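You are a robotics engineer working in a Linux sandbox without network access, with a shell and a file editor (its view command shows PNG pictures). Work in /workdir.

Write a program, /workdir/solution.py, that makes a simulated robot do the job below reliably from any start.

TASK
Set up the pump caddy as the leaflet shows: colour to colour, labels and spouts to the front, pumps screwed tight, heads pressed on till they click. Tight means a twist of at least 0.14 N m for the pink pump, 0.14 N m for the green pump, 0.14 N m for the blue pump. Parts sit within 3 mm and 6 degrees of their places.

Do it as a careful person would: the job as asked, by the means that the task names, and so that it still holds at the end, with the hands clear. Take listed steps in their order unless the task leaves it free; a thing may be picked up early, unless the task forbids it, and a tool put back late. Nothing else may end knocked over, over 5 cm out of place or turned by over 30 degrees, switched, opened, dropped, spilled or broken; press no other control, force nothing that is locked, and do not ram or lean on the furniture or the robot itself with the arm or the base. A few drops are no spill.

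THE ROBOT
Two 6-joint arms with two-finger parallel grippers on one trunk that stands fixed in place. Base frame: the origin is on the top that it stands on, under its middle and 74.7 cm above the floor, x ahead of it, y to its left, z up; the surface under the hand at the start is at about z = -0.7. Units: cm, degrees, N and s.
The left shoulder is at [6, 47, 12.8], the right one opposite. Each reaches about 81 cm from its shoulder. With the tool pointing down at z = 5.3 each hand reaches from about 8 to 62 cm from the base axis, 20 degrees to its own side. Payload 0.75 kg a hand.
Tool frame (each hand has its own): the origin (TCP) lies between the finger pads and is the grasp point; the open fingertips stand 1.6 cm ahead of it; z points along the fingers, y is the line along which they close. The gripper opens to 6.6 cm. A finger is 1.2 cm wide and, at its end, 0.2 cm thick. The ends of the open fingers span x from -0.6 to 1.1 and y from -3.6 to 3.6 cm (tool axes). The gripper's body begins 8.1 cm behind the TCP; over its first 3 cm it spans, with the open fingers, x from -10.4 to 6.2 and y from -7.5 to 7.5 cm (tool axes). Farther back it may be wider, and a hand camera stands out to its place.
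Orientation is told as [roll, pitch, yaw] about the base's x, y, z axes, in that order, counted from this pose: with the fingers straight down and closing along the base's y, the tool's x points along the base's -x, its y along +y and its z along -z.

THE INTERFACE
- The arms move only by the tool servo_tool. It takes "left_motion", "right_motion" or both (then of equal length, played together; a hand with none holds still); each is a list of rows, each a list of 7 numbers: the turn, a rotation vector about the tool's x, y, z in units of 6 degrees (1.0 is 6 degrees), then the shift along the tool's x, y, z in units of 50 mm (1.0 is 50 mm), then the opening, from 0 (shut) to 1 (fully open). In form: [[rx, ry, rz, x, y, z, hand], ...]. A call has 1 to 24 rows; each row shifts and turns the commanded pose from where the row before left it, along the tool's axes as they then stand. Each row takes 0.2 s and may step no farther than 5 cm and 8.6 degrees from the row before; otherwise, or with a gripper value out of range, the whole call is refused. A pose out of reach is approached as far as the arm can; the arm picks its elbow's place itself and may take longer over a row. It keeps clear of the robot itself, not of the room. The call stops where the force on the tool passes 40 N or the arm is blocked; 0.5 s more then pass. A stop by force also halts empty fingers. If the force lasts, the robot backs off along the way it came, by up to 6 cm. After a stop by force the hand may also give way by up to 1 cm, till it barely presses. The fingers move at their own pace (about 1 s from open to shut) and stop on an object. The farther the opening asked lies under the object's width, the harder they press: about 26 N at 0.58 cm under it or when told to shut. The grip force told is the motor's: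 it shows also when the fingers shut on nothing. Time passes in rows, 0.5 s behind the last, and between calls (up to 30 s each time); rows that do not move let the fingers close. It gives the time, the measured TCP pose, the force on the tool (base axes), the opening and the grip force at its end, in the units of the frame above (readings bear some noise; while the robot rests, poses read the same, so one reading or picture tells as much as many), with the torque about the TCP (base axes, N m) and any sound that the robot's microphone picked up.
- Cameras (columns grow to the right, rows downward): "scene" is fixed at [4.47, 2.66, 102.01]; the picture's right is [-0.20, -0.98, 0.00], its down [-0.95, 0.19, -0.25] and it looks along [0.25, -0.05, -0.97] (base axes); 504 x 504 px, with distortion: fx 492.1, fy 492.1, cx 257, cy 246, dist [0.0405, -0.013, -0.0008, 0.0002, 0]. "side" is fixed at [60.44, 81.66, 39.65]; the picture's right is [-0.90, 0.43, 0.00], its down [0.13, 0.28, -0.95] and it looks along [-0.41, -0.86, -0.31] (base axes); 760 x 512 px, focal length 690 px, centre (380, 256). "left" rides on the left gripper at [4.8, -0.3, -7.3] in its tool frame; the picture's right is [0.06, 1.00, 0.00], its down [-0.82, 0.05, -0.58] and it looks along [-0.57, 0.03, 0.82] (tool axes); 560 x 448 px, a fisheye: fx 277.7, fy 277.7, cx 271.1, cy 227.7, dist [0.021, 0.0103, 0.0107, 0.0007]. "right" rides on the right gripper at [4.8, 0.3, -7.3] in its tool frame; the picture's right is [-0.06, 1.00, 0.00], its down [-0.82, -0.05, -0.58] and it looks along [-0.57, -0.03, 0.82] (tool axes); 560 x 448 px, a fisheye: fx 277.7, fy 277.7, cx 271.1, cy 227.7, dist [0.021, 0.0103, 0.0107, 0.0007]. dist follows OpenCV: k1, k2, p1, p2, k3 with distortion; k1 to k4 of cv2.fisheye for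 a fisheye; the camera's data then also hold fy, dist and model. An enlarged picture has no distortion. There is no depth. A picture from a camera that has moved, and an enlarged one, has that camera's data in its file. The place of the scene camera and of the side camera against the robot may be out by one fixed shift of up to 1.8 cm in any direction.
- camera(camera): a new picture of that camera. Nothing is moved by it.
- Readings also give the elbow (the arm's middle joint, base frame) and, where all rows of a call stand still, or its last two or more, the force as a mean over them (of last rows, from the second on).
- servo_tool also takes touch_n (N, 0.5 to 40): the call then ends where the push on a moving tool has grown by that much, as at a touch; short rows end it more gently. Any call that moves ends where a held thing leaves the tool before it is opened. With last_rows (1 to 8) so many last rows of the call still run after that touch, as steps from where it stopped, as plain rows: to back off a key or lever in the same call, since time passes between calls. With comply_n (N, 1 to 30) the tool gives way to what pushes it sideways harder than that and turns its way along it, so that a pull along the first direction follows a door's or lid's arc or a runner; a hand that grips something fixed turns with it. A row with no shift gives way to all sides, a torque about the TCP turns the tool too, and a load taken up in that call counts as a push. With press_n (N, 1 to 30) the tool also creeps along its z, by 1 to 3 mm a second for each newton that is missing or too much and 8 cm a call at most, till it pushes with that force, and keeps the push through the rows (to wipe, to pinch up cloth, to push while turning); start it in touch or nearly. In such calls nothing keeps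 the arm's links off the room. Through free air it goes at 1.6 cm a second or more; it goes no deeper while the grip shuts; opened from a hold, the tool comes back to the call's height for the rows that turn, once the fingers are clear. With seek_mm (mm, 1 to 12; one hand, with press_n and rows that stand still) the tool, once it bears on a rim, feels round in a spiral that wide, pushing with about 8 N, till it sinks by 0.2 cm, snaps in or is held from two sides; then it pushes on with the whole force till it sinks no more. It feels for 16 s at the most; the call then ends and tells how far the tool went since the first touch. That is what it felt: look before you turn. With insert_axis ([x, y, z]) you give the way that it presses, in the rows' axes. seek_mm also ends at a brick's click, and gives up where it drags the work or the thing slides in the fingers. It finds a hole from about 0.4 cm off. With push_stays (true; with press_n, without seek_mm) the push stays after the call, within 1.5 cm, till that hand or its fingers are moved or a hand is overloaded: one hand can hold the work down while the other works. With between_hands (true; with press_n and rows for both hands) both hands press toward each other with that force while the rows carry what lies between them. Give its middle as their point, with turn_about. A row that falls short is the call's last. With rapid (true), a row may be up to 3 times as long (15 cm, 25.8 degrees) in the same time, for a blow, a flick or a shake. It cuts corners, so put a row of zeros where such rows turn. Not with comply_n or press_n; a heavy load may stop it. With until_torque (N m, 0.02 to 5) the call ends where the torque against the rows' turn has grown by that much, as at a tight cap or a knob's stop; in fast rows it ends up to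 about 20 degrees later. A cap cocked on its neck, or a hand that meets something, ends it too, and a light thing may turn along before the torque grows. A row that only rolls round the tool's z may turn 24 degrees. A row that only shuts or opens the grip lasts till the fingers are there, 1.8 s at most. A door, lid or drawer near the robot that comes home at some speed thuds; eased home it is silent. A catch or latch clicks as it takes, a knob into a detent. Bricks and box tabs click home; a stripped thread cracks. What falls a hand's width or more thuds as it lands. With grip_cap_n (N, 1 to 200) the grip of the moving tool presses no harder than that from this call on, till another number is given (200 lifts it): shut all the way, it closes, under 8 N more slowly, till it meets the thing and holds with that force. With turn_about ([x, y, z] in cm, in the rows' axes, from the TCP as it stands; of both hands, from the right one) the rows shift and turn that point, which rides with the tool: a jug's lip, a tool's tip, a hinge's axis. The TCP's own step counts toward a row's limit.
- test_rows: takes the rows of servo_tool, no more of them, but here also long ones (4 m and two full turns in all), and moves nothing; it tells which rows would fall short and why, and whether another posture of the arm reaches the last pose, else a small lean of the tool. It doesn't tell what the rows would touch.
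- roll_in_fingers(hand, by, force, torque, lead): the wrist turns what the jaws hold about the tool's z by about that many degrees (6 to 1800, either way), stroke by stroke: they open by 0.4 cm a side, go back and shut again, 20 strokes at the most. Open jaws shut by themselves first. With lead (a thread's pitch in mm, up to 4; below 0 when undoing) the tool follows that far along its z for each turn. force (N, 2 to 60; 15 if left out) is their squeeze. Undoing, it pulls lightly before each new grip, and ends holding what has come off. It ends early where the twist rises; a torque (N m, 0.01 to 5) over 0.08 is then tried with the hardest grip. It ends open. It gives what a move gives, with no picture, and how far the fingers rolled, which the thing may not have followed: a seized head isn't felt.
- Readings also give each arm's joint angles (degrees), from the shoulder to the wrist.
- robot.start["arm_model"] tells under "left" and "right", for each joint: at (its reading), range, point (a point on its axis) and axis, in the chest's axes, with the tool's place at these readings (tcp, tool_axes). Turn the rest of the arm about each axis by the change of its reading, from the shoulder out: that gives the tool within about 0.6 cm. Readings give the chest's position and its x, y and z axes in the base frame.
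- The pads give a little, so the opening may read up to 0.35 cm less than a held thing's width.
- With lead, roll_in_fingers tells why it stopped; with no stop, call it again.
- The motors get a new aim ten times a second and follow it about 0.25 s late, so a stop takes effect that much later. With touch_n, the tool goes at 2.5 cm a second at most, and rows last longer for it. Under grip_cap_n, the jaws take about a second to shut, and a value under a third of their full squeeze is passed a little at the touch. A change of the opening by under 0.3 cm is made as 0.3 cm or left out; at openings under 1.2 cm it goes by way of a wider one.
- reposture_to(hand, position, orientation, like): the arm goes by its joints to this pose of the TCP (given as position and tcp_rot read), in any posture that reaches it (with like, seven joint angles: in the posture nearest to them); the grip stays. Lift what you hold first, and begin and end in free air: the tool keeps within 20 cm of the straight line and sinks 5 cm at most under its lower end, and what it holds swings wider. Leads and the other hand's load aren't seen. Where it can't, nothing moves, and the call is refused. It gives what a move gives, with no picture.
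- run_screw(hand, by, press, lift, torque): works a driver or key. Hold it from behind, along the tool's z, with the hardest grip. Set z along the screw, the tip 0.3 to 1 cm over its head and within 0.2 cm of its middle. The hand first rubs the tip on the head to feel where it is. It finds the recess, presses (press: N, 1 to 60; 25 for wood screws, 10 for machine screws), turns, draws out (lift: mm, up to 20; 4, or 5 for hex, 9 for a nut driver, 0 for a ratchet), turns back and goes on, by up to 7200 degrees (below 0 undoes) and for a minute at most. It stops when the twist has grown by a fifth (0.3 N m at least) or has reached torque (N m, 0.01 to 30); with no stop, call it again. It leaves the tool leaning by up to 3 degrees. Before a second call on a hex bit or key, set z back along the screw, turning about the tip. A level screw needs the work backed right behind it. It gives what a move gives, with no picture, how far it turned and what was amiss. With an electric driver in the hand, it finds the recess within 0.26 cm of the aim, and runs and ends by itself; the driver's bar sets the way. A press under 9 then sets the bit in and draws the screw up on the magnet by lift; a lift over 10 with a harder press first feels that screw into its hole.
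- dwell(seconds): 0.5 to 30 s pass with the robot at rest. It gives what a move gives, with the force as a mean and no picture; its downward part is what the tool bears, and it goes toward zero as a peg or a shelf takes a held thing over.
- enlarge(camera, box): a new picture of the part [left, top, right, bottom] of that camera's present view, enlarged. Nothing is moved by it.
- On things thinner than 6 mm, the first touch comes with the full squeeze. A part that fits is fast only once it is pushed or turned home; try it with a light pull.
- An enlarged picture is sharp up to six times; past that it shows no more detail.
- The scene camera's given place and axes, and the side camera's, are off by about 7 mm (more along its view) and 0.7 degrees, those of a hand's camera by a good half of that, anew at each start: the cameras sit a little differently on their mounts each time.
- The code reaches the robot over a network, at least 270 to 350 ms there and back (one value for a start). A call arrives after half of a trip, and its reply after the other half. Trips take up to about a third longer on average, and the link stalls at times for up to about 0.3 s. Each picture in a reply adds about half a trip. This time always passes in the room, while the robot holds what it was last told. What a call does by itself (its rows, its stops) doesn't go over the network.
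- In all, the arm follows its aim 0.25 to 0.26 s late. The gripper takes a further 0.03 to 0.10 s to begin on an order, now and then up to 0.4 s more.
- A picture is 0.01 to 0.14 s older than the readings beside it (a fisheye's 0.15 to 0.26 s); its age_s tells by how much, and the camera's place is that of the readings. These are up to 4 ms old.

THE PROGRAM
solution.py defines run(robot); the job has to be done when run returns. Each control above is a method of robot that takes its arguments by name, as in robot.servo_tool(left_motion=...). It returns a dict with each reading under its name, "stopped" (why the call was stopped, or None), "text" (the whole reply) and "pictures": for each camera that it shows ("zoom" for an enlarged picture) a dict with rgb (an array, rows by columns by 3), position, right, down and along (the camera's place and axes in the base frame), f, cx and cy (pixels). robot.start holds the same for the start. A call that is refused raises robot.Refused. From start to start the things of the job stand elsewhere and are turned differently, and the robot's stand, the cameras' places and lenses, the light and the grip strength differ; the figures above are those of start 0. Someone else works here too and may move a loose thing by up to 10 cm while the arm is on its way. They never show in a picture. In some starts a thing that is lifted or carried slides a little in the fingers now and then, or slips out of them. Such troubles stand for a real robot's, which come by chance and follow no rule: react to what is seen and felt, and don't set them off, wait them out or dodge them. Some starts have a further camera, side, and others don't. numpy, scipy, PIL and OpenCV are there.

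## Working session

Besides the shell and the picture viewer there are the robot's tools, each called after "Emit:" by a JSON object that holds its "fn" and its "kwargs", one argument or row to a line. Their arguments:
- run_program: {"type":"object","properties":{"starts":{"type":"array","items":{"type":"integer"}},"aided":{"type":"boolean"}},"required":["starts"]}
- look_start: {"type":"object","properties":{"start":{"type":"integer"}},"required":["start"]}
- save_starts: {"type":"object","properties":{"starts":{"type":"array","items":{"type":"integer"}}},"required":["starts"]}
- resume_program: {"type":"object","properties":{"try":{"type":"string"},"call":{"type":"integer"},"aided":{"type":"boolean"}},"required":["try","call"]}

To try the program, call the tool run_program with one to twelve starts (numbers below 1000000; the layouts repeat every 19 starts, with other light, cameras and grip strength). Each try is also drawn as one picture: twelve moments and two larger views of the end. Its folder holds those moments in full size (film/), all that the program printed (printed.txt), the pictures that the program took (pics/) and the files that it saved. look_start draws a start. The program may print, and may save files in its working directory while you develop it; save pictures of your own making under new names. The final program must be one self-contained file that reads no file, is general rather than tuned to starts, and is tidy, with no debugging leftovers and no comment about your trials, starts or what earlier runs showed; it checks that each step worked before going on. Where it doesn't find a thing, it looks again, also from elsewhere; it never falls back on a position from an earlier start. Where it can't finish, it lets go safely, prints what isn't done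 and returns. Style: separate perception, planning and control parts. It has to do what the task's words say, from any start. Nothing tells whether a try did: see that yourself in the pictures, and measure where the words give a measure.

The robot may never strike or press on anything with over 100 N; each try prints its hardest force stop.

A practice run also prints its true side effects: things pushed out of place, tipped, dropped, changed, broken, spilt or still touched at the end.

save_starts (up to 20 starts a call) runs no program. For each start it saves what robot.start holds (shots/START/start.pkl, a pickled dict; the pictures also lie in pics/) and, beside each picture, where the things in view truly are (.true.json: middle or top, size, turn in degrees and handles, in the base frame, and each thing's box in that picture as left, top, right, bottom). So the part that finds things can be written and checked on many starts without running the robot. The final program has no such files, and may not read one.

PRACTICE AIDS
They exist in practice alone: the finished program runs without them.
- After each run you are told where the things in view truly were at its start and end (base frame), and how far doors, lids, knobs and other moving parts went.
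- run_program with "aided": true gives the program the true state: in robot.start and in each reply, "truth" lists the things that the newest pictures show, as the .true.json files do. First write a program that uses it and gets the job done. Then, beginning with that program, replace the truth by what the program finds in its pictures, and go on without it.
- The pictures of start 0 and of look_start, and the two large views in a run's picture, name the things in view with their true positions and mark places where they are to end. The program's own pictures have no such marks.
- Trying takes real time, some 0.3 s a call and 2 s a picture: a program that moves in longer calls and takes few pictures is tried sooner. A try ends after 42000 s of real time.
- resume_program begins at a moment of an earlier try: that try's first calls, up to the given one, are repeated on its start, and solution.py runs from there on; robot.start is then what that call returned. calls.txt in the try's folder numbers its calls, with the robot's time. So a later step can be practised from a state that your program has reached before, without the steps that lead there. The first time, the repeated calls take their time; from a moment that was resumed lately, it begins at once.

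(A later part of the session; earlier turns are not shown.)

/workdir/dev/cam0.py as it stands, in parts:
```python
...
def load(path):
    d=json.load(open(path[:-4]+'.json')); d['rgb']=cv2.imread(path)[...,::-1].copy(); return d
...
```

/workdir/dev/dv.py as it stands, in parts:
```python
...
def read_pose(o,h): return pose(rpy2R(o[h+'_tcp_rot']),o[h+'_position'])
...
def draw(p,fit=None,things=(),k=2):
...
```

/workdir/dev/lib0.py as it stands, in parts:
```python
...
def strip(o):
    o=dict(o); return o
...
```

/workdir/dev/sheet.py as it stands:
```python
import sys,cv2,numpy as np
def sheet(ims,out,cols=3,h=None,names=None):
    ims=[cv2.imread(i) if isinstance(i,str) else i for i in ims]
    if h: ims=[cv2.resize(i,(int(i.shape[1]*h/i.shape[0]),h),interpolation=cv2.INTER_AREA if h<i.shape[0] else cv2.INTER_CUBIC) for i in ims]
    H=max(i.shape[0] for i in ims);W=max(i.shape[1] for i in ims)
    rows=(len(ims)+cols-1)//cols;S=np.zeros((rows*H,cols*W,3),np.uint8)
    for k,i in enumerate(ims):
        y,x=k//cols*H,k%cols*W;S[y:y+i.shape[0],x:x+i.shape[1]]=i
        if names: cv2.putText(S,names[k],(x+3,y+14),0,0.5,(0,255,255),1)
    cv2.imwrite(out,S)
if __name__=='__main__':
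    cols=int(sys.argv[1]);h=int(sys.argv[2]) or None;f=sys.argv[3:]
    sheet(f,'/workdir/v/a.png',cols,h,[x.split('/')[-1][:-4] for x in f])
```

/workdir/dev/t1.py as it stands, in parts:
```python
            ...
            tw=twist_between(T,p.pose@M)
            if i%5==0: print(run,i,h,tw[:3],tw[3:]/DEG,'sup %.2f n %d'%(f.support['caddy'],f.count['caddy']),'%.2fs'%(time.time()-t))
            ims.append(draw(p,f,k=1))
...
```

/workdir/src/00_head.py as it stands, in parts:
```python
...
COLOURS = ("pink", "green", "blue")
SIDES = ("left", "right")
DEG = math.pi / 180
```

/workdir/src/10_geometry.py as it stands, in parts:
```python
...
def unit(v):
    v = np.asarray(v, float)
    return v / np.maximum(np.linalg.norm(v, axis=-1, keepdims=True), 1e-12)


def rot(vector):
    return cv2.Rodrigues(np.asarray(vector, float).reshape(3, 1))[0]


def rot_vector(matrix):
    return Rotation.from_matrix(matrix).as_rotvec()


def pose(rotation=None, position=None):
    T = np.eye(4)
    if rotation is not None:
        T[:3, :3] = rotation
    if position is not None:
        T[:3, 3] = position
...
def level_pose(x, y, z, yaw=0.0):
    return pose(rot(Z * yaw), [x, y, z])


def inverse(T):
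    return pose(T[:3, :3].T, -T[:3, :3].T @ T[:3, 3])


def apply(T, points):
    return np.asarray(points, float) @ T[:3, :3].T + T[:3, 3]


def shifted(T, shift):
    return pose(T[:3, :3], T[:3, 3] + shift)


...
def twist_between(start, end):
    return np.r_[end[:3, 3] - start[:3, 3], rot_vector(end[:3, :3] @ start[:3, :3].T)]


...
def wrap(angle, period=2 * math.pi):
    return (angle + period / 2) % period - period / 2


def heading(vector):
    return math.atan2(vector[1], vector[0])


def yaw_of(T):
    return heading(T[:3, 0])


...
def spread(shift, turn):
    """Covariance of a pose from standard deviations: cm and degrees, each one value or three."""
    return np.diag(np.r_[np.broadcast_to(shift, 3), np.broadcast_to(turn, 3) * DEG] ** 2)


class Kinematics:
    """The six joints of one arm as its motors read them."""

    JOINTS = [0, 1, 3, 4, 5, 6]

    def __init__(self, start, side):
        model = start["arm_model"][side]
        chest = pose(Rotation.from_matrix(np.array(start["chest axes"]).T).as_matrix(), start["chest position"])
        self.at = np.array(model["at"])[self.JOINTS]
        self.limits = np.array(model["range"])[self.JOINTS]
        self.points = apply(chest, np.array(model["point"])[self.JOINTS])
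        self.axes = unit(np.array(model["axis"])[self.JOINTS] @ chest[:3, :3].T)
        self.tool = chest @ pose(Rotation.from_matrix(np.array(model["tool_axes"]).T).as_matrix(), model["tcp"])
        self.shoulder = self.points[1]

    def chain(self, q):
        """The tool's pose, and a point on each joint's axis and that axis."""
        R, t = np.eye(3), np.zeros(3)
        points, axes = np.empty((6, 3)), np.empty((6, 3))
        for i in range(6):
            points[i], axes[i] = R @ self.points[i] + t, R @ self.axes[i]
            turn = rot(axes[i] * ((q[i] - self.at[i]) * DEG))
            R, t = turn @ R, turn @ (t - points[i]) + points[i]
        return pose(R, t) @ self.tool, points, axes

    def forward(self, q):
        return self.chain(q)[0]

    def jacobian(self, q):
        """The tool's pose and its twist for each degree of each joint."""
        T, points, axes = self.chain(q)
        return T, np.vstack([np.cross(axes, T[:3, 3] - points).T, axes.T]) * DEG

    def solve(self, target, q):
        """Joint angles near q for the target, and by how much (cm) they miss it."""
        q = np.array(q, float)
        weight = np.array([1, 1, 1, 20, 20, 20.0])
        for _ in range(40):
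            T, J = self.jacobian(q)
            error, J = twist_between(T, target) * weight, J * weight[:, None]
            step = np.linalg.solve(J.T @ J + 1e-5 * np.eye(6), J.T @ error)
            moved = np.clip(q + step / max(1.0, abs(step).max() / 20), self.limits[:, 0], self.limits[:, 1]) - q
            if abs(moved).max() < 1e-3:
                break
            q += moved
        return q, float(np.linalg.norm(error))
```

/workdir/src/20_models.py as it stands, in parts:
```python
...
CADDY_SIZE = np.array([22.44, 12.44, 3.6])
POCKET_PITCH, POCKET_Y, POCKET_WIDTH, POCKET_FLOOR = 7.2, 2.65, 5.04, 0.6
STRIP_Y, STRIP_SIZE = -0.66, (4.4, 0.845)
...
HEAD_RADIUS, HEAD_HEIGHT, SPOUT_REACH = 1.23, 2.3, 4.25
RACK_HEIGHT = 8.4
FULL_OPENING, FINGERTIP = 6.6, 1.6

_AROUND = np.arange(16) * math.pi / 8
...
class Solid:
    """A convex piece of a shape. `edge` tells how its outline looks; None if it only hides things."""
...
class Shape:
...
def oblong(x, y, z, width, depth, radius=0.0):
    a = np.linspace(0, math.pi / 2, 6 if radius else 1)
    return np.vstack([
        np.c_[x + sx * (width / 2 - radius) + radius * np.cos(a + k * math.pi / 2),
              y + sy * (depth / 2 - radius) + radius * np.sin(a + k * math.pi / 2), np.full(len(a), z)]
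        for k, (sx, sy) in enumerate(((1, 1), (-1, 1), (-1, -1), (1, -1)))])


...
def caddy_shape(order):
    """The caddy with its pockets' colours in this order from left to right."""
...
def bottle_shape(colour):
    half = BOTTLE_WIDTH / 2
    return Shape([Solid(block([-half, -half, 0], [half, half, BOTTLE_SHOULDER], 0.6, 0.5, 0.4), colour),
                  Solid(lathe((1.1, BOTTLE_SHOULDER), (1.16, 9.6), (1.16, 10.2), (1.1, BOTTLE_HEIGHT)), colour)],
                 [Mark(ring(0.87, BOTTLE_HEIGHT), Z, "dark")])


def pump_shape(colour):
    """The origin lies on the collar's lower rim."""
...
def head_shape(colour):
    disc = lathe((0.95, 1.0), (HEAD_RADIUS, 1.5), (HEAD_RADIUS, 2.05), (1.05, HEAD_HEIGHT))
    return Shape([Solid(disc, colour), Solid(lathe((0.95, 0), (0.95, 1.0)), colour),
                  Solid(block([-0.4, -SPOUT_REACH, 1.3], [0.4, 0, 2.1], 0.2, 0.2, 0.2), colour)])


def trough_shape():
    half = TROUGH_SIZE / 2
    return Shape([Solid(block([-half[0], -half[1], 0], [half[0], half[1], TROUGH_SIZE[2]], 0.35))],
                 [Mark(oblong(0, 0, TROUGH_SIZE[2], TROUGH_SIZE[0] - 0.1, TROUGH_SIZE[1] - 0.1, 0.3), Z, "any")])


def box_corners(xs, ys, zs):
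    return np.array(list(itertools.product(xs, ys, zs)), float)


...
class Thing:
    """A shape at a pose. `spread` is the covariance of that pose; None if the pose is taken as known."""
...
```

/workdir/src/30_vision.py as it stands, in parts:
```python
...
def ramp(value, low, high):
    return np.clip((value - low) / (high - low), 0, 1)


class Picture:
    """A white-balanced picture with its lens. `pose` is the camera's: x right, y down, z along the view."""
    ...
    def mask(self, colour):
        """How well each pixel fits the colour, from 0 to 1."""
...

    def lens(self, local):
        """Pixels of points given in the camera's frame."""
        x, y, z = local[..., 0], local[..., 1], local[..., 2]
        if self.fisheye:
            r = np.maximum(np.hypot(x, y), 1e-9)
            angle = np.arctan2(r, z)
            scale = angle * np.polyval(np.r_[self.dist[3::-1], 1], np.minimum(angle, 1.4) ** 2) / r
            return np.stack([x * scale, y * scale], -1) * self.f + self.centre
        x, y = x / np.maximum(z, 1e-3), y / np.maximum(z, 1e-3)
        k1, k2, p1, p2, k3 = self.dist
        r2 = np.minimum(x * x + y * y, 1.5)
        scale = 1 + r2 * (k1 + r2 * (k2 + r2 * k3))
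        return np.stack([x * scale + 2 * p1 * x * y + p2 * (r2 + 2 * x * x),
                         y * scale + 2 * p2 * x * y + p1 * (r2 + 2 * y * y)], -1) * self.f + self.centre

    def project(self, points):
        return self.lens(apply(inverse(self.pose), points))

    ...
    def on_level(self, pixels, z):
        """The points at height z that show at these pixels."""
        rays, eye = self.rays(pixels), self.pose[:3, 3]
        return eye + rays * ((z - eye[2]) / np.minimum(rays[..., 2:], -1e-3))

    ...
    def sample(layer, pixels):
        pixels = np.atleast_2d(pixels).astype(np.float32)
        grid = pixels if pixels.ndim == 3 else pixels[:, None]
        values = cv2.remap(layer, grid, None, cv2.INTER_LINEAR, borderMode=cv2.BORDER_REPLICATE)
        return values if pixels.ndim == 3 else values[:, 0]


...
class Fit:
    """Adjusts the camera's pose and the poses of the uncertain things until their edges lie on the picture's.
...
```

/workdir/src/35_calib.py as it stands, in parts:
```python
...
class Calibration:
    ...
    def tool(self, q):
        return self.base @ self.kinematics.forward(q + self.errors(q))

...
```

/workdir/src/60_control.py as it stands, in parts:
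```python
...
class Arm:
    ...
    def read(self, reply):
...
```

View /workdir/v/a.png

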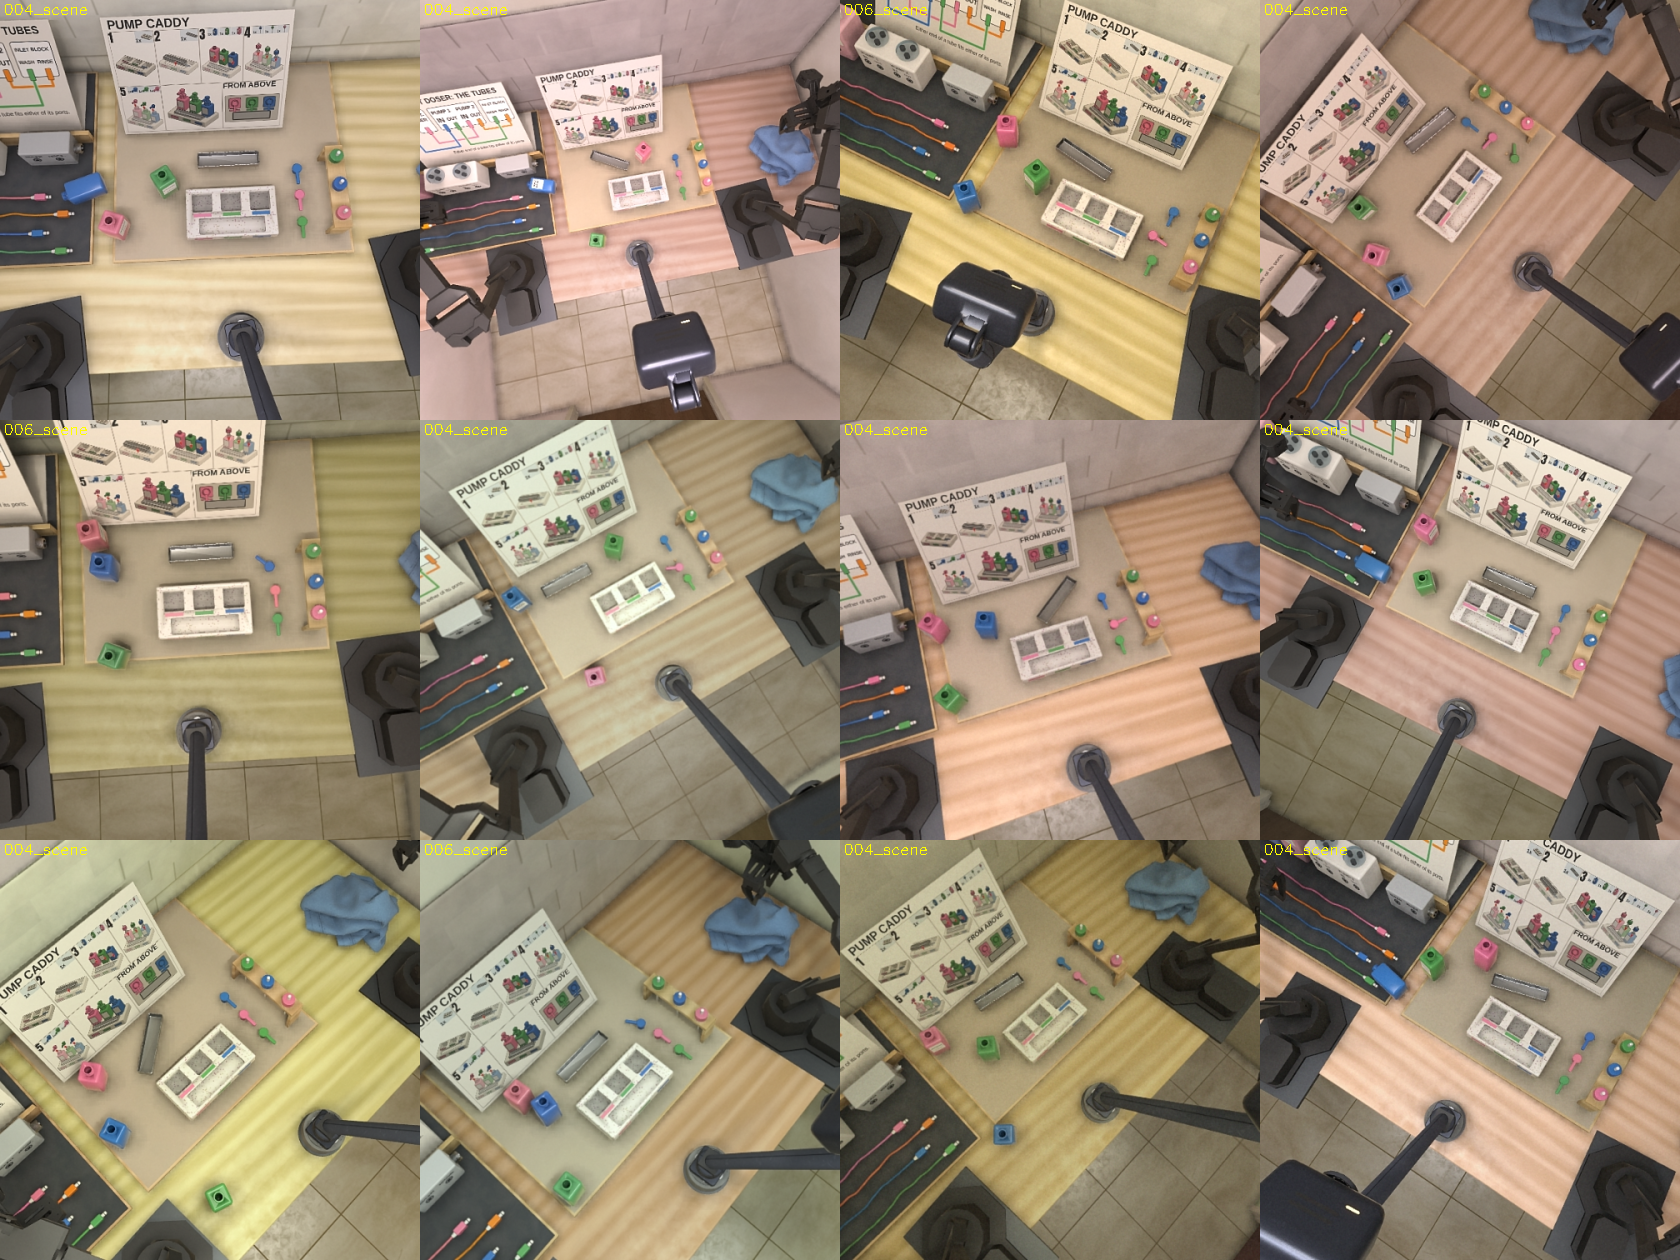

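```bash
cd /workdir
cat > dev/t9.py <<'EOF'
from dv import *
L=pickle.load(open(f'../runs/007_start0/log.pkl','rb'))
st=L[0][2]
for s in SIDES:
    k=Kinematics(st,s); T,p,a=k.chain(np.zeros(6)); print(k.limits.T); print(np.c_[p,a]); print(T)
print([ (t['name'],t.get('centre'),t.get('size'),t.get('yaw')) for t in L[3][2]['truth']])
ims=[]
for s in range(12):
    L=pickle.load(open(f'../runs/007_start{s}/log.pkl','rb'))
    d=[o for n,k,o in L if n=='camera'][0]['pictures']['scene']; p=Picture(d); print(s,p.told[:3,3],p.f,p.white,p.size)
    z=Picture([o for n,k,o in L if n=='enlarge'][0]['pictures']['zoom']); print('   ',z.white)
    im=(np.clip(p.hsv[...,1]*2.5,0,1)*255).astype(np.uint8); ims.append(cv2.cvtColor(im,cv2.COLOR_GRAY2BGR))
sheet(ims,'../v/a.png',4,420)
EOF
cd dev && python3 t9.py
```

```text
[[-175.00 -104.00    2.00 -175.00 -105.00 -175.00]
 [ 175.00   70.00  178.00  175.00  126.00  175.00]]
[[ 6.03 46.99  8.01  0.00  0.00 -1.00]
 [ 6.03 46.99 12.81  0.00  1.00  0.00]
 [11.98 46.98 42.81  0.00  1.00  0.00]
 [11.98 46.98 62.82 -0.00 -0.00 -1.00]
 [11.99 46.98 72.82  0.00  1.00 -0.00]
 [11.99 46.99 83.29 -0.00 -0.00 -1.00]]
[[ 1.00  0.00 -0.00 11.98]
 [-0.00  1.00  0.00 46.98]
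 [ 0.00 -0.00  1.00 92.79]
 [ 0.00  0.00  0.00  1.00]]
[[-175.00 -104.00    2.00 -175.00 -105.00 -175.00]
 [ 175.00   70.00  178.00  175.00  126.00  175.00]]
[[  5.99 -47.01   8.01   0.00   0.00   1.00]
 [  5.99 -47.01  12.81   0.00   1.00   0.00]
 [ 11.94 -47.02  42.82   0.00   1.00   0.00]
 [ 11.94 -47.02  62.82  -0.00  -0.00   1.00]
 [ 11.94 -47.02  72.82   0.00   1.00   0.00]
 [ 11.94 -47.01  83.30  -0.00  -0.00   1.00]]
[[  1.00  -0.00  -0.00  11.92]
 [  0.00   1.00  -0.00 -47.01]
 [  0.00   0.00   1.00  92.80]
 [  0.00   0.00   0.00   1.00]]
[('pink shampoo bottle', [31.1, 24.8, 5.4], [4.9, 4.9, 10.5], -28.0), ('green conditioner bottle', [39.6, 11.2, 5.4], [4.9, 4.9, 10.5], -67.0), ('blue body wash bottle', [42.5, 31.8, 2.6], [4.9, 4.9, 10.5], 99.0), ('drip trough', [43.8, -5.8, 1.2], [16.0, 3.8, 2.0], -99.0), ('pink pump', [22.7, -28.5, 6.4], [3.2, 3.2, 11.2], -99.0), ('pink pump head', [29.3, -21.4, 1.3], [2.5, 5.5, 2.3], -99.0), ('green pump', [36.5, -30.5, 6.4], [3.2, 3.2, 11.2], -99.0), ('green pump head', [22.4, -20.3, 1.3], [2.5, 5.5, 2.3], -99.0), ('blue pump', [29.6, -29.5, 6.4], [3.2, 3.2, 11.2], -99.0), ('blue pump head', [36.2, -22.4, 1.3], [2.5, 5.5, 2.3], -99.0), ('blue pyjama shorts', [24.1, -64.5, 2.6], None, None), ('blue coupling', [33.7, 43.9, 1.0], [1.6, 1.6, 4.1], -106.0), ('green coupling', [28.2, 38.7, 1.0], [1.6, 1.6, 4.1], -106.0), ('pink coupling', [43.0, 42.5, 1.0], [1.6, 1.6, 4.1], -106.0), ('orange coupling', [37.5, 37.3, 1.0], [1.6, 1.6, 4.1], -106.0), ('dosing pump', [56.4, 60.5, 5.6], [19.0, 8.5, 10.9], -99.0)]
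0 [   4.47    2.66  102.01] [ 492.10  492.10] [ 216.00  204.00  196.00] [ 504  504]
    [ 209.00  197.00  191.00]
1 [   3.47    1.41  108.45] [ 321.90  322.00] [ 255.00  235.00  230.00] [ 504  504]
    [ 255.00  239.00  234.00]
2 [15.77 -6.38 99.97] [ 489.00  489.00] [ 244.00  225.00  200.00] [ 504  504]
    [ 235.00  219.00  198.00]
3 [  11.57    6.46  100.43] [ 399.80  399.80] [ 227.00  232.00  210.00] [ 504  504]
    [ 243.00  245.00  219.00]
4 [-0.20  6.21 97.25] [ 433.20  433.20] [ 209.00  191.00  177.00] [ 504  504]
    [ 212.00  194.00  184.00]
5 [ 11.35  -0.73 103.30] [ 433.40  433.40] [ 239.00  227.00  209.00] [ 504  504]
    [ 216.00  205.00  193.00]
6 [   1.41   32.87  129.88] [ 644.60  644.70] [ 228.00  225.00  195.00] [ 504  504]
    [ 235.00  231.00  199.00]
7 [ -3.79  29.32 127.96] [ 647.10  647.10] [ 205.00  208.00  189.00] [ 504  504]
    [ 229.00  234.00  215.00]
8 [  1.57  19.97  98.37] [ 421.50  421.50] [ 198.00  191.00  158.00] [ 504  504]
    [ 198.00  191.00  154.00]
9 [  2.64  -8.63 101.40] [ 452.00  452.00] [ 216.00  208.00  194.00] [ 504  504]
    [ 212.00  202.00  188.00]
10 [-22.05 -11.61 128.96] [ 644.10  644.10] [ 241.00  220.00  191.00] [ 504  504]
    [ 242.00  221.00  194.00]
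11 [  19.75    3.99  136.67] [ 593.40  593.40] [ 227.00  198.00  182.00] [ 504  504]
    [ 222.00  193.00  178.00]
```

View /workdir/v/a.png

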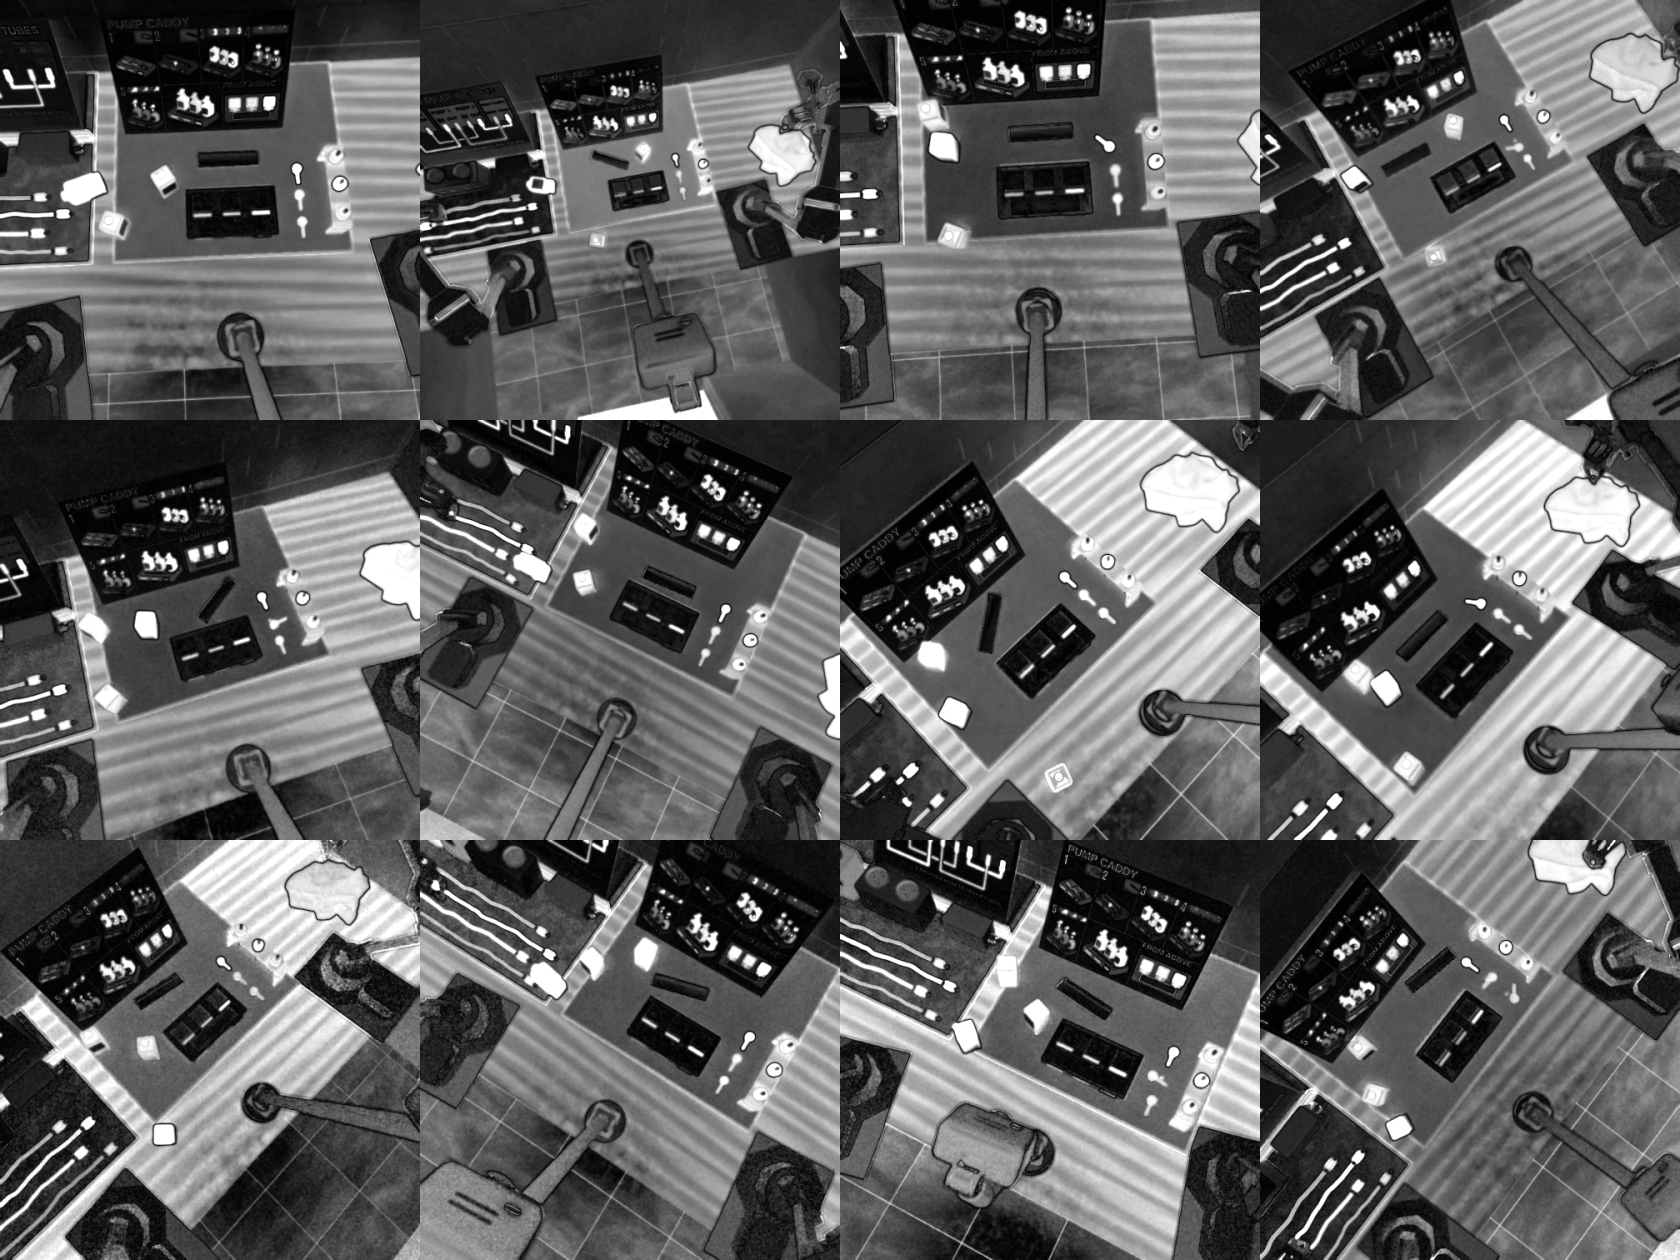

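```bash
cd /workdir && python3 - <<'EOF'
import re
p='src/10_geometry.py'; s=open(p).read()
i=s.index('class Kinematics:')
s=s[:i]+'''class Kinematics:
    """The six joints of one arm as its motors read them: waist, shoulder, elbow and a ball wrist."""

    JOINTS = [0, 1, 3, 4, 5, 6]

    def __init__(self, start, side):
        model = start["arm_model"][side]
        chest = pose(Rotation.from_matrix(np.array(start["chest axes"]).T).as_matrix(), start["chest position"])
        self.limits = np.array(model["range"])[self.JOINTS]
        self.points = apply(chest, np.array(model["point"])[self.JOINTS])
        self.axes = unit(np.array(model["axis"])[self.JOINTS] @ chest[:3, :3].T)
        self.tool = chest @ pose(Rotation.from_matrix(np.array(model["tool_axes"]).T).as_matrix(), model["tcp"])
        self.tool, self.points, self.axes = self.chain(-np.array(model["at"])[self.JOINTS])  # all joints at zero
        self.shoulder, elbow, wrist = self.points[[1, 2, 4]]
        self.upper, self.fore = elbow - self.shoulder, wrist - elbow
        self.wrist_in_tool = apply(inverse(self.tool), wrist)

    def chain(self, q):
        """The tool's pose, and a point on each joint's axis and that axis."""
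        R, t = np.eye(3), np.zeros(3)
        points, axes = np.empty((6, 3)), np.empty((6, 3))
        for i in range(6):
            points[i], axes[i] = R @ self.points[i] + t, R @ self.axes[i]
            turn = rot(axes[i] * (q[i] * DEG))
            R, t = turn @ R, turn @ (t - points[i]) + points[i]
        return pose(R, t) @ self.tool, points, axes

    def forward(self, q):
        return self.chain(q)[0]

    def jacobian(self, q):
        """The tool's pose and its twist for each degree of each joint."""
        T, points, axes = self.chain(q)
        return T, np.vstack([np.cross(axes, T[:3, 3] - points).T, axes.T]) * DEG

    def solve(self, target):
        """Joint angles for the target, with the elbow up and the wrist bent down; None if it is too far."""
        x, y, z = apply(target, self.wrist_in_tool) - self.shoulder
        upper, fore = np.linalg.norm(self.upper), np.linalg.norm(self.fore)
        cosine = (x * x + y * y + z * z - upper ** 2 - fore ** 2) / (2 * upper * fore)
        if abs(cosine) > 1:
            return None
        bend, lean = math.acos(cosine), math.atan2(self.upper[0], self.upper[2])
        waist = math.atan2(y, x)
        shoulder = math.atan2(math.hypot(x, y), z) - math.atan2(fore * math.sin(bend), upper + fore * cosine) - lean
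        R = rot(-Y * (shoulder + bend + lean)) @ rot(-Z * waist) @ target[:3, :3] @ self.tool[:3, :3].T
        angles = np.array([waist, shoulder, bend + lean, math.atan2(R[1, 2], R[0, 2]),
                           math.acos(np.clip(R[2, 2], -1, 1)), math.atan2(R[2, 1], -R[2, 0])])
        return angles / DEG * np.sign(self.axes[range(6), [2, 1, 1, 2, 1, 2]])

    def refine(self, q, target):
        """The joint angles close to q that give the target exactly."""
        T, J = self.jacobian(q)
        weight = np.r_[[1 / 0.015] * 3, [1 / (0.05 * DEG)] * 3]
        J, miss = J * weight[:, None], twist_between(T, target) * weight
        return q + np.linalg.solve(J.T @ J + np.eye(6) / 0.035 ** 2, J.T @ miss)
'''
s=s.replace('''def rot_vector(matrix):
    return Rotation.from_matrix(matrix).as_rotvec()
''','''def rot_vector(matrix):
    return Rotation.from_matrix(matrix).as_rotvec()


def rot_between(start, end):
    """The least turn that takes one direction to another."""
    axis, cosine = np.cross(unit(start), unit(end)), unit(start) @ unit(end)
    return rot((unit(axis) if np.linalg.norm(axis) > 1e-9 else Y) * math.atan2(np.linalg.norm(axis), cosine))
''')
open(p,'w').write(s)
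EOF
cat > dev/t9.py <<'EOF'
from dv import *
for s0 in (0,3):
  L=pickle.load(open(f'../runs/007_start{s0}/log.pkl','rb'))
  st=L[0][2]; rng=np.random.default_rng(0)
  for s in SIDES:
    k=Kinematics(st,s); E=[];t=time.time()
    for i in range(200):
        q=rng.uniform([-80,-30,30,-90,15,-170],[80,50,110,90,120,170]); T=k.forward(q); q2=k.solve(T); E.append(np.r_[q2-q,twist_between(T,k.forward(q2))*[1,1,1,57,57,57]])
    print(abs(np.array(E)).max(0),(time.time()-t)/200)
    print(twist_between(k.forward(np.array(st[s+'_joint angles'])[k.JOINTS]),read_pose(st,s)))
EOF
cd dev; python3 t9.py
```

```text
[ 179.96    8.80    0.13  181.63    2.52   24.30    0.04    0.04    0.02    0.03    0.03    0.05] 0.00022077083587646485
[-0.03  0.04  0.05 -0.00  0.00 -0.00]
[ 180.01   15.70    0.10  202.79   19.95   35.06    0.03    0.04    0.02    0.03    0.03    0.05] 0.00022496700286865235
[-0.00  0.02  0.03  0.00 -0.00 -0.00]
[ 179.98    8.87    0.06  181.62    2.49   24.19    0.01    0.01    0.01    0.01    0.01    0.01] 0.00021817803382873536
[-0.00  0.03 -0.00  0.00  0.00  0.00]
[ 180.26   15.66    0.07  202.75   19.95   35.08    0.01    0.01    0.01    0.01    0.01    0.01] 0.0002159297466278076
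[-0.02  0.01  0.07  0.00 -0.00 -0.00]
```

```bash
cd /workdir && cat > src/25_parts.py <<'EOF'


class Part(Thing):
    """One of the things to be put together. `pose` is None until it has been found."""

    kind = None
    FULL_TURN = 2 * math.pi
    period = FULL_TURN  # turned about its own axis by this, it looks the same; 0 if round
    ups = (Z,)  # which of its own directions may point up when it lies loose

    def __init__(self, colour, shape):
        super().__init__(f"{colour} {self.kind}" if colour else self.kind, shape, None)
        self.colour = colour
        self.host = None  # what it sits in or on, if not on a plain surface
        self.body = [s for s in shape.solids if s.edge == colour or not colour]
        corners = np.vstack([s.vertices for s in self.body])
        self.middle = (corners.min(0) + corners.max(0)) / 2

    def resting(self, up, yaw, x, y, ground):
        """The pose in which it rests on the ground with its middle over (x, y)."""
        R = rot(Z * yaw) @ rot_between(up, Z)
        middle = R @ self.middle
        return pose(R, [x - middle[0], y - middle[1], ground - (self.shape.vertices @ R[2]).min()])


class Trough(Part):
    kind, period, ups = "trough", math.pi, (Z,)

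    def __init__(self):
        super().__init__(None, trough_shape())


class Bottle(Part):
    kind, period, ups = "bottle", math.pi / 2, (Z, Y)

    def __init__(self, colour):
        super().__init__(colour, bottle_shape(colour))


class Pump(Part):
    kind, period, ups = "pump", 0.0, (Z, unit([0, 1, 0.17]))

    def __init__(self, colour):
        super().__init__(colour, pump_shape(colour))

    def resting(self, up, yaw, x, y, ground):
        """Upright, it hangs in the rack."""
        return level_pose(x, y, RACK_HEIGHT, yaw) if up[2] == 1 else super().resting(up, yaw, x, y, ground)


class Head(Part):
    kind, ups = "head", (Z,)

    def __init__(self, colour):
        super().__init__(colour, head_shape(colour))


def ground_level(x, y):
    """The height of the surface on which a loose thing rests."""
    if abs(x) < CADDY_SIZE[0] / 2 and abs(y) < CADDY_SIZE[1] / 2:
        return CADDY_SIZE[2]
    return 0.0 if y > BOARD_FRONT else -BOARD_THICKNESS


def in_work_area(x, y):
    return abs(x) < 52 and -34 < y < LEAFLET_FOOT
EOF
python3 - <<'EOF'
p='/workdir/src/20_models.py'; s=open(p).read()
s=s.replace("RACK_HEIGHT = 8.4\n","RACK_HEIGHT = 8.4\nBOARD_FRONT, BOARD_THICKNESS, LEAFLET_FOOT = -11.0, 0.9, 23.2\n")
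s=s.replace('''def box_corners(''','''def leaflet_shape():
    return Shape([Solid([[x, y, z] for x in (-27, 15) for y, z in ((LEAFLET_FOOT, 0), (42.5, 0), (42.5, 26.5))])])


def box_corners(''')
open(p,'w').write(s)
EOF
cat > src/32_search.py <<'EOF'


# ======================================================================================
# Perception: searching a picture for the caddy and the parts
# ======================================================================================

def blobs(layer):
    """The pixels of each connected patch of a layer."""
    count, labels, boxes, _ = cv2.connectedComponentsWithStats((layer > 0.4).astype(np.uint8))
    return [np.argwhere(labels[y:y + h, x:x + w] == k)[:, ::-1] + [x, y]
            for k, (x, y, w, h, area) in enumerate(boxes) if k and area >= 6]


def caddy_guesses(picture, level):
    """Poses that the caddy may have, each with its colours' order: three colour strips in a row."""
    strips = []
    for colour in COLOURS:
        strips.append([])
        for pixels in blobs(picture.mask(colour)):
            points = picture.on_level(pixels[::1 + len(pixels) // 400], level + CADDY_SIZE[2])
            sizes, ways = np.linalg.eigh(np.cov(points[:, :2].T))
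            width, length = np.sqrt(12 * np.maximum(sizes, 0))
            if 2.0 < length < 7.0 and width < 0.5 * length:
                strips[-1].append((points.mean(0), ways[:, 1], colour))
    guesses = []
    for trio in itertools.product(*strips):
        middle = np.mean([point for point, _, _ in trio], axis=0)
        right = unit(np.cross(middle * [1, 1, 0], Z))
        trio = sorted(trio, key=lambda strip: strip[0] @ right)
        span = trio[2][0] - trio[0][0]
        fault = (abs(np.linalg.norm(span) / (2 * POCKET_PITCH) - 1) / 0.2 + np.linalg.norm(trio[1][0] - middle) / 0.8
                 + max(1 - abs(way @ unit(span[:2])) for _, way, _ in trio) / 0.1)
        if fault < 2:
            place = level_pose(*middle[:2], level, heading(span)) @ level_pose(0, -STRIP_Y, 0)
            guesses.append((fault, place, [colour for _, _, colour in trio]))
    return [guess[1:] for guess in sorted(guesses, key=lambda guess: guess[0])]


def paint(picture, place, solids, corner, size, scale):
    """The solids' silhouette, in a window of the picture that begins at `corner` and is scaled."""
    canvas = np.zeros((size[1], size[0]), np.uint8)
    for solid in solids:
        pixels = (picture.project(apply(place, solid.vertices)) + 0.5) * scale - 0.5 - corner
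        hull = cv2.convexHull(np.round(np.clip(pixels, -9000, 9000) * 16).astype(np.int32))
        cv2.fillConvexPoly(canvas, hull, 255, cv2.LINE_8, 4)
    return canvas.astype(np.float32) / 255


class Search:
    """Compares a part's silhouette with the pixels of its colour. A perfect match scores 1."""

    PIXELS_PER_CM, RIM = 6.0, 0.7

    def __init__(self, picture, part, others, distance):
        self.picture, self.part = picture, part
        self.scale = min(self.PIXELS_PER_CM * distance / picture.f[0], 2.0)
        self.rim = max(2, round(self.RIM * self.scale * picture.f[0] / distance))
        size = np.round(picture.size * self.scale).astype(int)
        own = picture.mask(part.colour) if part.colour else picture.greyness(others)
        own = self.filled(cv2.resize(own, None, fx=self.scale, fy=self.scale, interpolation=cv2.INTER_AREA))
        size = own.shape[::-1]
        taken, covered = np.zeros_like(own), np.zeros_like(own)
        for other in others:
            alike = isinstance(other, Part) and other.colour == part.colour or not part.colour
            if alike or isinstance(other, Part) or other.name.endswith("hand"):
                silhouette = paint(picture, other.pose, other.shape.solids, 0, size, self.scale)
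                layer = taken if alike and not other.name.endswith("hand") else covered
                np.maximum(layer, cv2.dilate(silhouette, np.ones((3, 3))), out=layer)
        self.own = own * (1 - taken)
        self.inside = np.maximum(self.own, 0.55 * np.maximum(covered, taken * own))

    @staticmethod
    def filled(layer):
        outlines = cv2.findContours((layer > 0.4).astype(np.uint8), cv2.RETR_CCOMP, cv2.CHAIN_APPROX_SIMPLE)
        for outline, links in zip(outlines[0], outlines[1][0] if outlines[0] else []):
            if links[3] >= 0 and cv2.contourArea(outline) < 60 * Search.PIXELS_PER_CM ** 2:
                cv2.drawContours(layer, [outline], 0, 1.0, cv2.FILLED)
        return layer

    @staticmethod
    def window(layer, corner, size):
        shift = np.array([[1, 0, -corner[0]], [0, 1, -corner[1]]], np.float32)
        return cv2.warpAffine(layer, shift, (int(size[0]), int(size[1])), flags=cv2.INTER_NEAREST)

    def match(self, place, play):
        """The best score within `play` scaled pixels of this pose, and the pose shifted to there."""
        picture, body = self.picture, self.part.body
        pixels = picture.project(apply(place, np.vstack([s.vertices for s in body]))) * self.scale
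        corner = np.floor(pixels.min(0)).astype(int) - self.rim - 1
        size = np.ceil(pixels.max(0)).astype(int) + self.rim + 2 - corner
        if size.max() > 600:
            return 0.0, place
        shape = paint(picture, place, body, corner, size, self.scale)
        rim = cv2.dilate(shape, cv2.getStructuringElement(cv2.MORPH_ELLIPSE, (2 * self.rim + 1,) * 2)) - shape
        inside, around = (cv2.matchTemplate(self.window(layer, corner - play, size + 2 * play), template, cv2.TM_CCORR)
                          for layer, template in ((self.inside, shape), (self.own, rim)))
        _, score, _, best = cv2.minMaxLoc((inside - 0.8 * around) / max(shape.sum(), 1.0))
        middle = apply(place, self.part.middle)
        moved = picture.on_level(picture.project(middle) + (np.array(best) - play) / self.scale, middle[2])
        return score, shifted(place, moved - middle)

    def candidates(self):
        """Resting poses that explain a patch of the part's colour, the best for each patch, best first."""
        part, found = self.part, []
        for pixels in blobs(self.own):
            if len(pixels) < (1.0 if part.colour else 3.0) * (self.rim / self.RIM) ** 2:
                continue
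            centre = (pixels.mean(0) + 0.5) / self.scale - 0.5
            play = np.minimum(np.ptp(pixels, axis=0) // 2 + 2, 60)
            tried = []
            for up in part.ups:
                height = apply(part.resting(up, 0, 0, 0, 0), part.middle)[2]
                x, y, _ = self.picture.on_level(centre, height)
                ground = ground_level(x, y)
                x, y, _ = self.picture.on_level(centre, height + ground)
                if not in_work_area(x, y - 6):
                    continue
                period = part.period if abs(up[2]) == 1 else part.FULL_TURN
                for yaw in np.arange(0, max(period, 0.1), 15 * DEG):
                    tried.append((*self.match(part.resting(up, yaw, x, y, ground), play), up))
            for up in part.ups:
                fitting = [(score, place) for score, place, way in tried if way is up and score > 0.3
                           and in_work_area(*apply(place, part.middle)[:2])]
                if fitting:
                    found.append(self.polish(max(fitting, key=lambda match: match[0])[1]))
        return sorted(found, key=lambda match: -match[0])

    def polish(self, place):
        for step in (6 * DEG, 2.5 * DEG):
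            middle = pose(position=apply(place, self.part.middle))
            score, place = max((self.match(middle @ pose(rot(Z * turn)) @ inverse(middle) @ place, 3)
                                for turn in (0, -step, step)), key=lambda match: match[0])
        return score, place
EOF
python3 - <<'EOF'
p='/workdir/src/30_vision.py'; s=open(p).read()
s=s.replace('''    def lens(self, local):''','''    def greyness(self, board_saturation):
        """How much greyer than the work board each pixel is, from 0 to 1."""
        share = cv2.GaussianBlur(self.hsv[..., 1], (0, 0), 0.8) / board_saturation
        return ramp(share, 0.85, 0.55).astype(np.float32)

    def lens(self, local):''')
open(p,'w').write(s)
p='/workdir/src/32_search.py'; s=open(p).read()
s=s.replace("def __init__(self, picture, part, others, distance):","def __init__(self, picture, part, others, distance, board_saturation):").replace("picture.greyness(others)","picture.greyness(board_saturation)").replace("        size = np.round(picture.size * self.scale).astype(int)\n","")
open(p,'w').write(s)
EOF
cat > dev/t10.py <<'EOF'
from dv import *
NAMES={'pink bottle':'pink shampoo bottle','green bottle':'green conditioner bottle','blue bottle':'blue body wash bottle','trough':'drip trough'}
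def tname(n): return NAMES.get(n) or (n if n.endswith('pump') else n.replace('head','pump head'))
ims=[]
for s in range(12):
    L=pickle.load(open(f'../runs/007_start{s}/log.pkl','rb')); o=[o for n,k,o in L if n=='camera'][0]
    truth={t['name']:t for t in o['truth']}; p=Picture(o['pictures']['scene']); t0=time.time()
    G=caddy_guesses(p,0.3); place,order=G[0]
    caddy=Thing('caddy',caddy_shape(order),np.eye(4)); p.pose=inverse(place)@p.told
    f=Fit(p,[caddy],spread([2,2,2],[0.7,0.7,3]),reaches=(4,2.5,2),spacing=3)
    base=p.pose@inverse(p.told)
    ring_=apply(np.eye(4),oblong(0,0,0,27,17,3)); sat=np.median(p.sample(p.hsv[...,1],p.project(ring_)))
    print(s,len(G),order,'sup %.2f'%f.support['camera'],'sat %.2f'%sat,inverse(base)[:3,3],'%.1f'%(yaw_of(inverse(base))/DEG))
    # truth world
    tp=truth['blue pump']; yaw=tp['yaw']; W=level_pose(0,0,0,yaw*DEG); 
    known=[caddy,Thing('leaflet',leaflet_shape(),np.eye(4))]; out=[]; off=None
    for part in [Bottle(c) for c in COLOURS]+[Pump(c) for c in COLOURS]+[Head(c) for c in COLOURS]+[Trough()]:
        S=Search(p,part,known,p.pose[2,3],sat); C=S.candidates()
        if not C: out.append(part.name+' NONE'); continue
        part.pose=C[0][1]; known.append(part); t=truth[tname(part.name)]
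        v=part.shape.vertices; c=apply(inverse(base)@part.pose,(v.min(0)+v.max(0))/2)-t['centre']
        if off is None: off=c
        dy=wrap(yaw_of(inverse(base)@part.pose)-t['yaw']*DEG,part.period or 1e-9)/DEG
        out.append('%s %.2f/%.2f e%.1f y%.0f'%(part.name[0]+part.kind[0],C[0][0],C[1][0] if len(C)>1 else 0,np.linalg.norm((c-off)[:2]),dy))
    print('   ',' | '.join(out),'%.1fs'%(time.time()-t0)); ims.append(draw(p,None,known,k=2)[100:800,:])
sheet(ims,'../v/a.png',3,420)
EOF
cd dev; python3 t10.py
```

```text
0 2 ['pink', 'green', 'blue'] sup 0.85 sat 0.14 [27.29 -6.20 -0.08] -98.7
    pb 0.76/0.53 e0.0 y-2 | gb 0.72/0.52 e0.1 y-4 | bb 0.93/0.76 e0.3 y3 | pp 0.86/0.86 e6.1 y0 | gp 0.89/0.85 e6.7 y0 | bp 0.88/0.87 e6.5 y-0 | ph 0.85/0.67 e0.2 y-2 | gh 0.86/0.66 e0.2 y0 | bh 0.87/0.65 e0.2 y0 | tt 0.88/0.85 e0.3 y-2 2.1s
1 2 ['pink', 'green', 'blue'] sup 0.69 sat 0.20 [25.41 -5.85  1.06] -93.9
    pb 0.80/0.58 e0.0 y-1 | gb 0.82/0.50 e0.6 y-3 | bb 0.90/0.84 e0.9 y3 | pp 0.86/0.83 e0.4 y0 | gp 0.74/0.73 e72.1 y-0 | bp 0.88/0.86 e5.6 y-0 | ph 0.82/0.60 e0.3 y0 | gh 0.81/0.58 e0.3 y3 | bh 0.78/0.59 e0.2 y0 | tt 0.81/0.00 e0.2 y-1 1.7s
2 1 ['pink', 'green', 'blue'] sup 0.92 sat 0.10 [30.04 -5.76  0.00] -93.9
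    pb 0.80/0.64 e0.0 y11 | gb 0.84/0.55 e0.2 y2 | bb 0.86/0.73 e0.1 y-5 | pp 0.93/0.80 e0.6 y-0 | gp 0.87/0.86 e0.5 y-0 | bp 0.87/0.85 e0.5 y-0 | ph 0.87/0.56 e0.5 y0 | gh 0.83/0.69 e0.5 y0 | bh 0.87/0.61 e0.5 y1 | tt 0.81/0.68 e65.6 y84 2.1s
3 1 ['pink', 'green', 'blue'] sup 0.69 sat 0.14 [29.58 -3.55 -0.20] -90.8
    pb 0.90/0.54 e0.0 y0 | gb 0.82/0.62 e0.3 y7 | bb 0.67/0.51 e0.3 y6 | pp 0.91/0.81 e0.5 y0 | gp 0.76/0.73 e6.8 y-0 | bp 0.89/0.85 e6.5 y0 | ph 0.78/0.66 e0.4 y-1 | gh 0.82/0.63 e0.3 y0 | bh 0.83/0.66 e0.5 y0 | tt 0.86/0.82 e0.5 y-2 1.5s
4 1 ['pink', 'green', 'blue'] sup 0.78 sat 0.10 [29.73 -1.52  1.47] -86.3
    pb 0.90/0.76 e0.0 y2 | gb 0.87/0.63 e0.2 y4 | bb 0.86/0.67 e0.4 y8 | pp 0.90/0.86 e0.8 y-0 | gp 0.79/0.77 e8.2 y-0 | bp 0.87/0.85 e7.8 y-0 | ph 0.82/0.67 e0.5 y1 | gh 0.84/0.66 e0.6 y-2 | bh 0.83/0.61 e0.5 y-2 | tt 0.77/0.69 e66.0 y24 1.7s
5 2 ['pink', 'green', 'blue'] sup 0.82 sat 0.11 [30.71  2.64 -0.74] -89.8
    pb 0.82/0.63 e0.0 y0 | gb 0.86/0.61 e0.3 y1 | bb 0.92/0.85 e0.5 y-15 | pp 0.92/0.80 e1.5 y-0 | gp 0.88/0.84 e5.8 y0 | bp 0.88/0.86 e1.5 y-0 | ph 0.85/0.66 e1.1 y-1 | gh 0.83/0.67 e1.2 y-1 | bh 0.86/0.59 e1.1 y-1 | tt 0.87/0.76 e0.7 y-1 1.7s
6 2 ['pink', 'green', 'blue'] sup 0.85 sat 0.14 [26.61  7.96 -1.04] -93.1
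    pb 0.94/0.63 e0.0 y-0 | gb 0.95/0.52 e0.6 y-1 | bb 0.89/0.59 e0.3 y-1 | pp 0.91/0.86 e0.8 y0 | gp 0.88/0.81 e6.2 y-0 | bp 0.89/0.86 e6.0 y-0 | ph 0.86/0.65 e0.8 y-4 | gh 0.85/0.65 e0.7 y-1 | bh 0.85/0.48 e0.8 y-4 | tt 0.83/0.81 e0.1 y1 2.1s
7 2 ['pink', 'green', 'blue'] sup 0.89 sat 0.11 [24.88 -4.91 -0.54] -94.0
    pb 0.84/0.64 e0.0 y-2 | gb 0.86/0.56 e0.1 y-2 | bb 0.88/0.72 e0.2 y-1 | pp 0.89/0.89 e0.1 y-0 | gp 0.81/0.77 e7.3 y-0 | bp 0.87/0.77 e7.2 y0 | ph 0.84/0.66 e0.1 y0 | gh 0.84/0.57 e0.1 y0 | bh 0.83/0.58 e0.1 y2 | tt 0.85/0.78 e0.2 y0 1.8s
8 2 ['pink', 'green', 'blue'] sup 0.71 sat 0.15 [26.04 -5.22 -0.21] -95.4
    pb 0.76/0.59 e0.0 y3 | gb 0.84/0.61 e0.2 y7 | bb 0.84/0.51 e0.5 y0 | pp 0.83/0.82 e73.8 y-0 | gp 0.77/0.74 e71.4 y-0 | bp 0.86/0.81 e74.2 y-0 | ph 0.81/0.51 e0.8 y-7 | gh 0.81/0.52 e0.9 y-4 | bh 0.78/0.56 e0.8 y-4 | tt 0.85/0.78 e0.2 y-1 1.5s
9 2 ['pink', 'green', 'blue'] sup 0.83 sat 0.13 [28.58 -6.77 -0.15] -94.5
    pb 0.94/0.71 e0.0 y1 | gb 0.80/0.65 e0.0 y-5 | bb 0.90/0.86 e0.4 y1 | pp 0.93/0.81 e0.3 y0 | gp 0.90/0.85 e6.6 y0 | bp 0.89/0.86 e0.3 y-0 | ph 0.85/0.67 e0.3 y-1 | gh 0.84/0.74 e0.3 y-1 | bh 0.87/0.59 e0.3 y-1 | tt 0.88/0.80 e0.2 y-1 1.8s
10 1 ['pink', 'green', 'blue'] sup 0.81 sat 0.15 [24.26 -8.84  0.76] -101.8
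    pb 0.93/0.77 e0.0 y4 | gb 0.77/0.61 e0.3 y0 | bb 0.86/0.68 e0.2 y3 | pp 0.91/0.84 e0.5 y-0 | gp 0.79/0.79 e6.8 y-0 | bp 0.89/0.86 e6.7 y0 | ph 0.86/0.66 e0.5 y-0 | gh 0.88/0.65 e0.5 y0 | bh 0.88/0.64 e0.4 y0 | tt 0.86/0.78 e0.5 y1 1.8s
11 1 ['pink', 'green', 'blue'] sup 0.87 sat 0.14 [29.28 -1.80 -0.28] -90.4
    pb 0.92/0.58 e0.0 y0 | gb 0.78/0.51 e0.3 y3 | bb 0.85/0.53 e0.1 y-2 | pp 0.92/0.83 e0.5 y-0 | gp 0.86/0.83 e5.5 y0 | bp 0.87/0.87 e74.0 y0 | ph 0.81/0.67 e0.3 y0 | gh 0.84/0.65 e0.4 y1 | bh 0.86/0.49 e0.3 y1 | tt 0.89/0.77 e0.4 y0 1.9s
```

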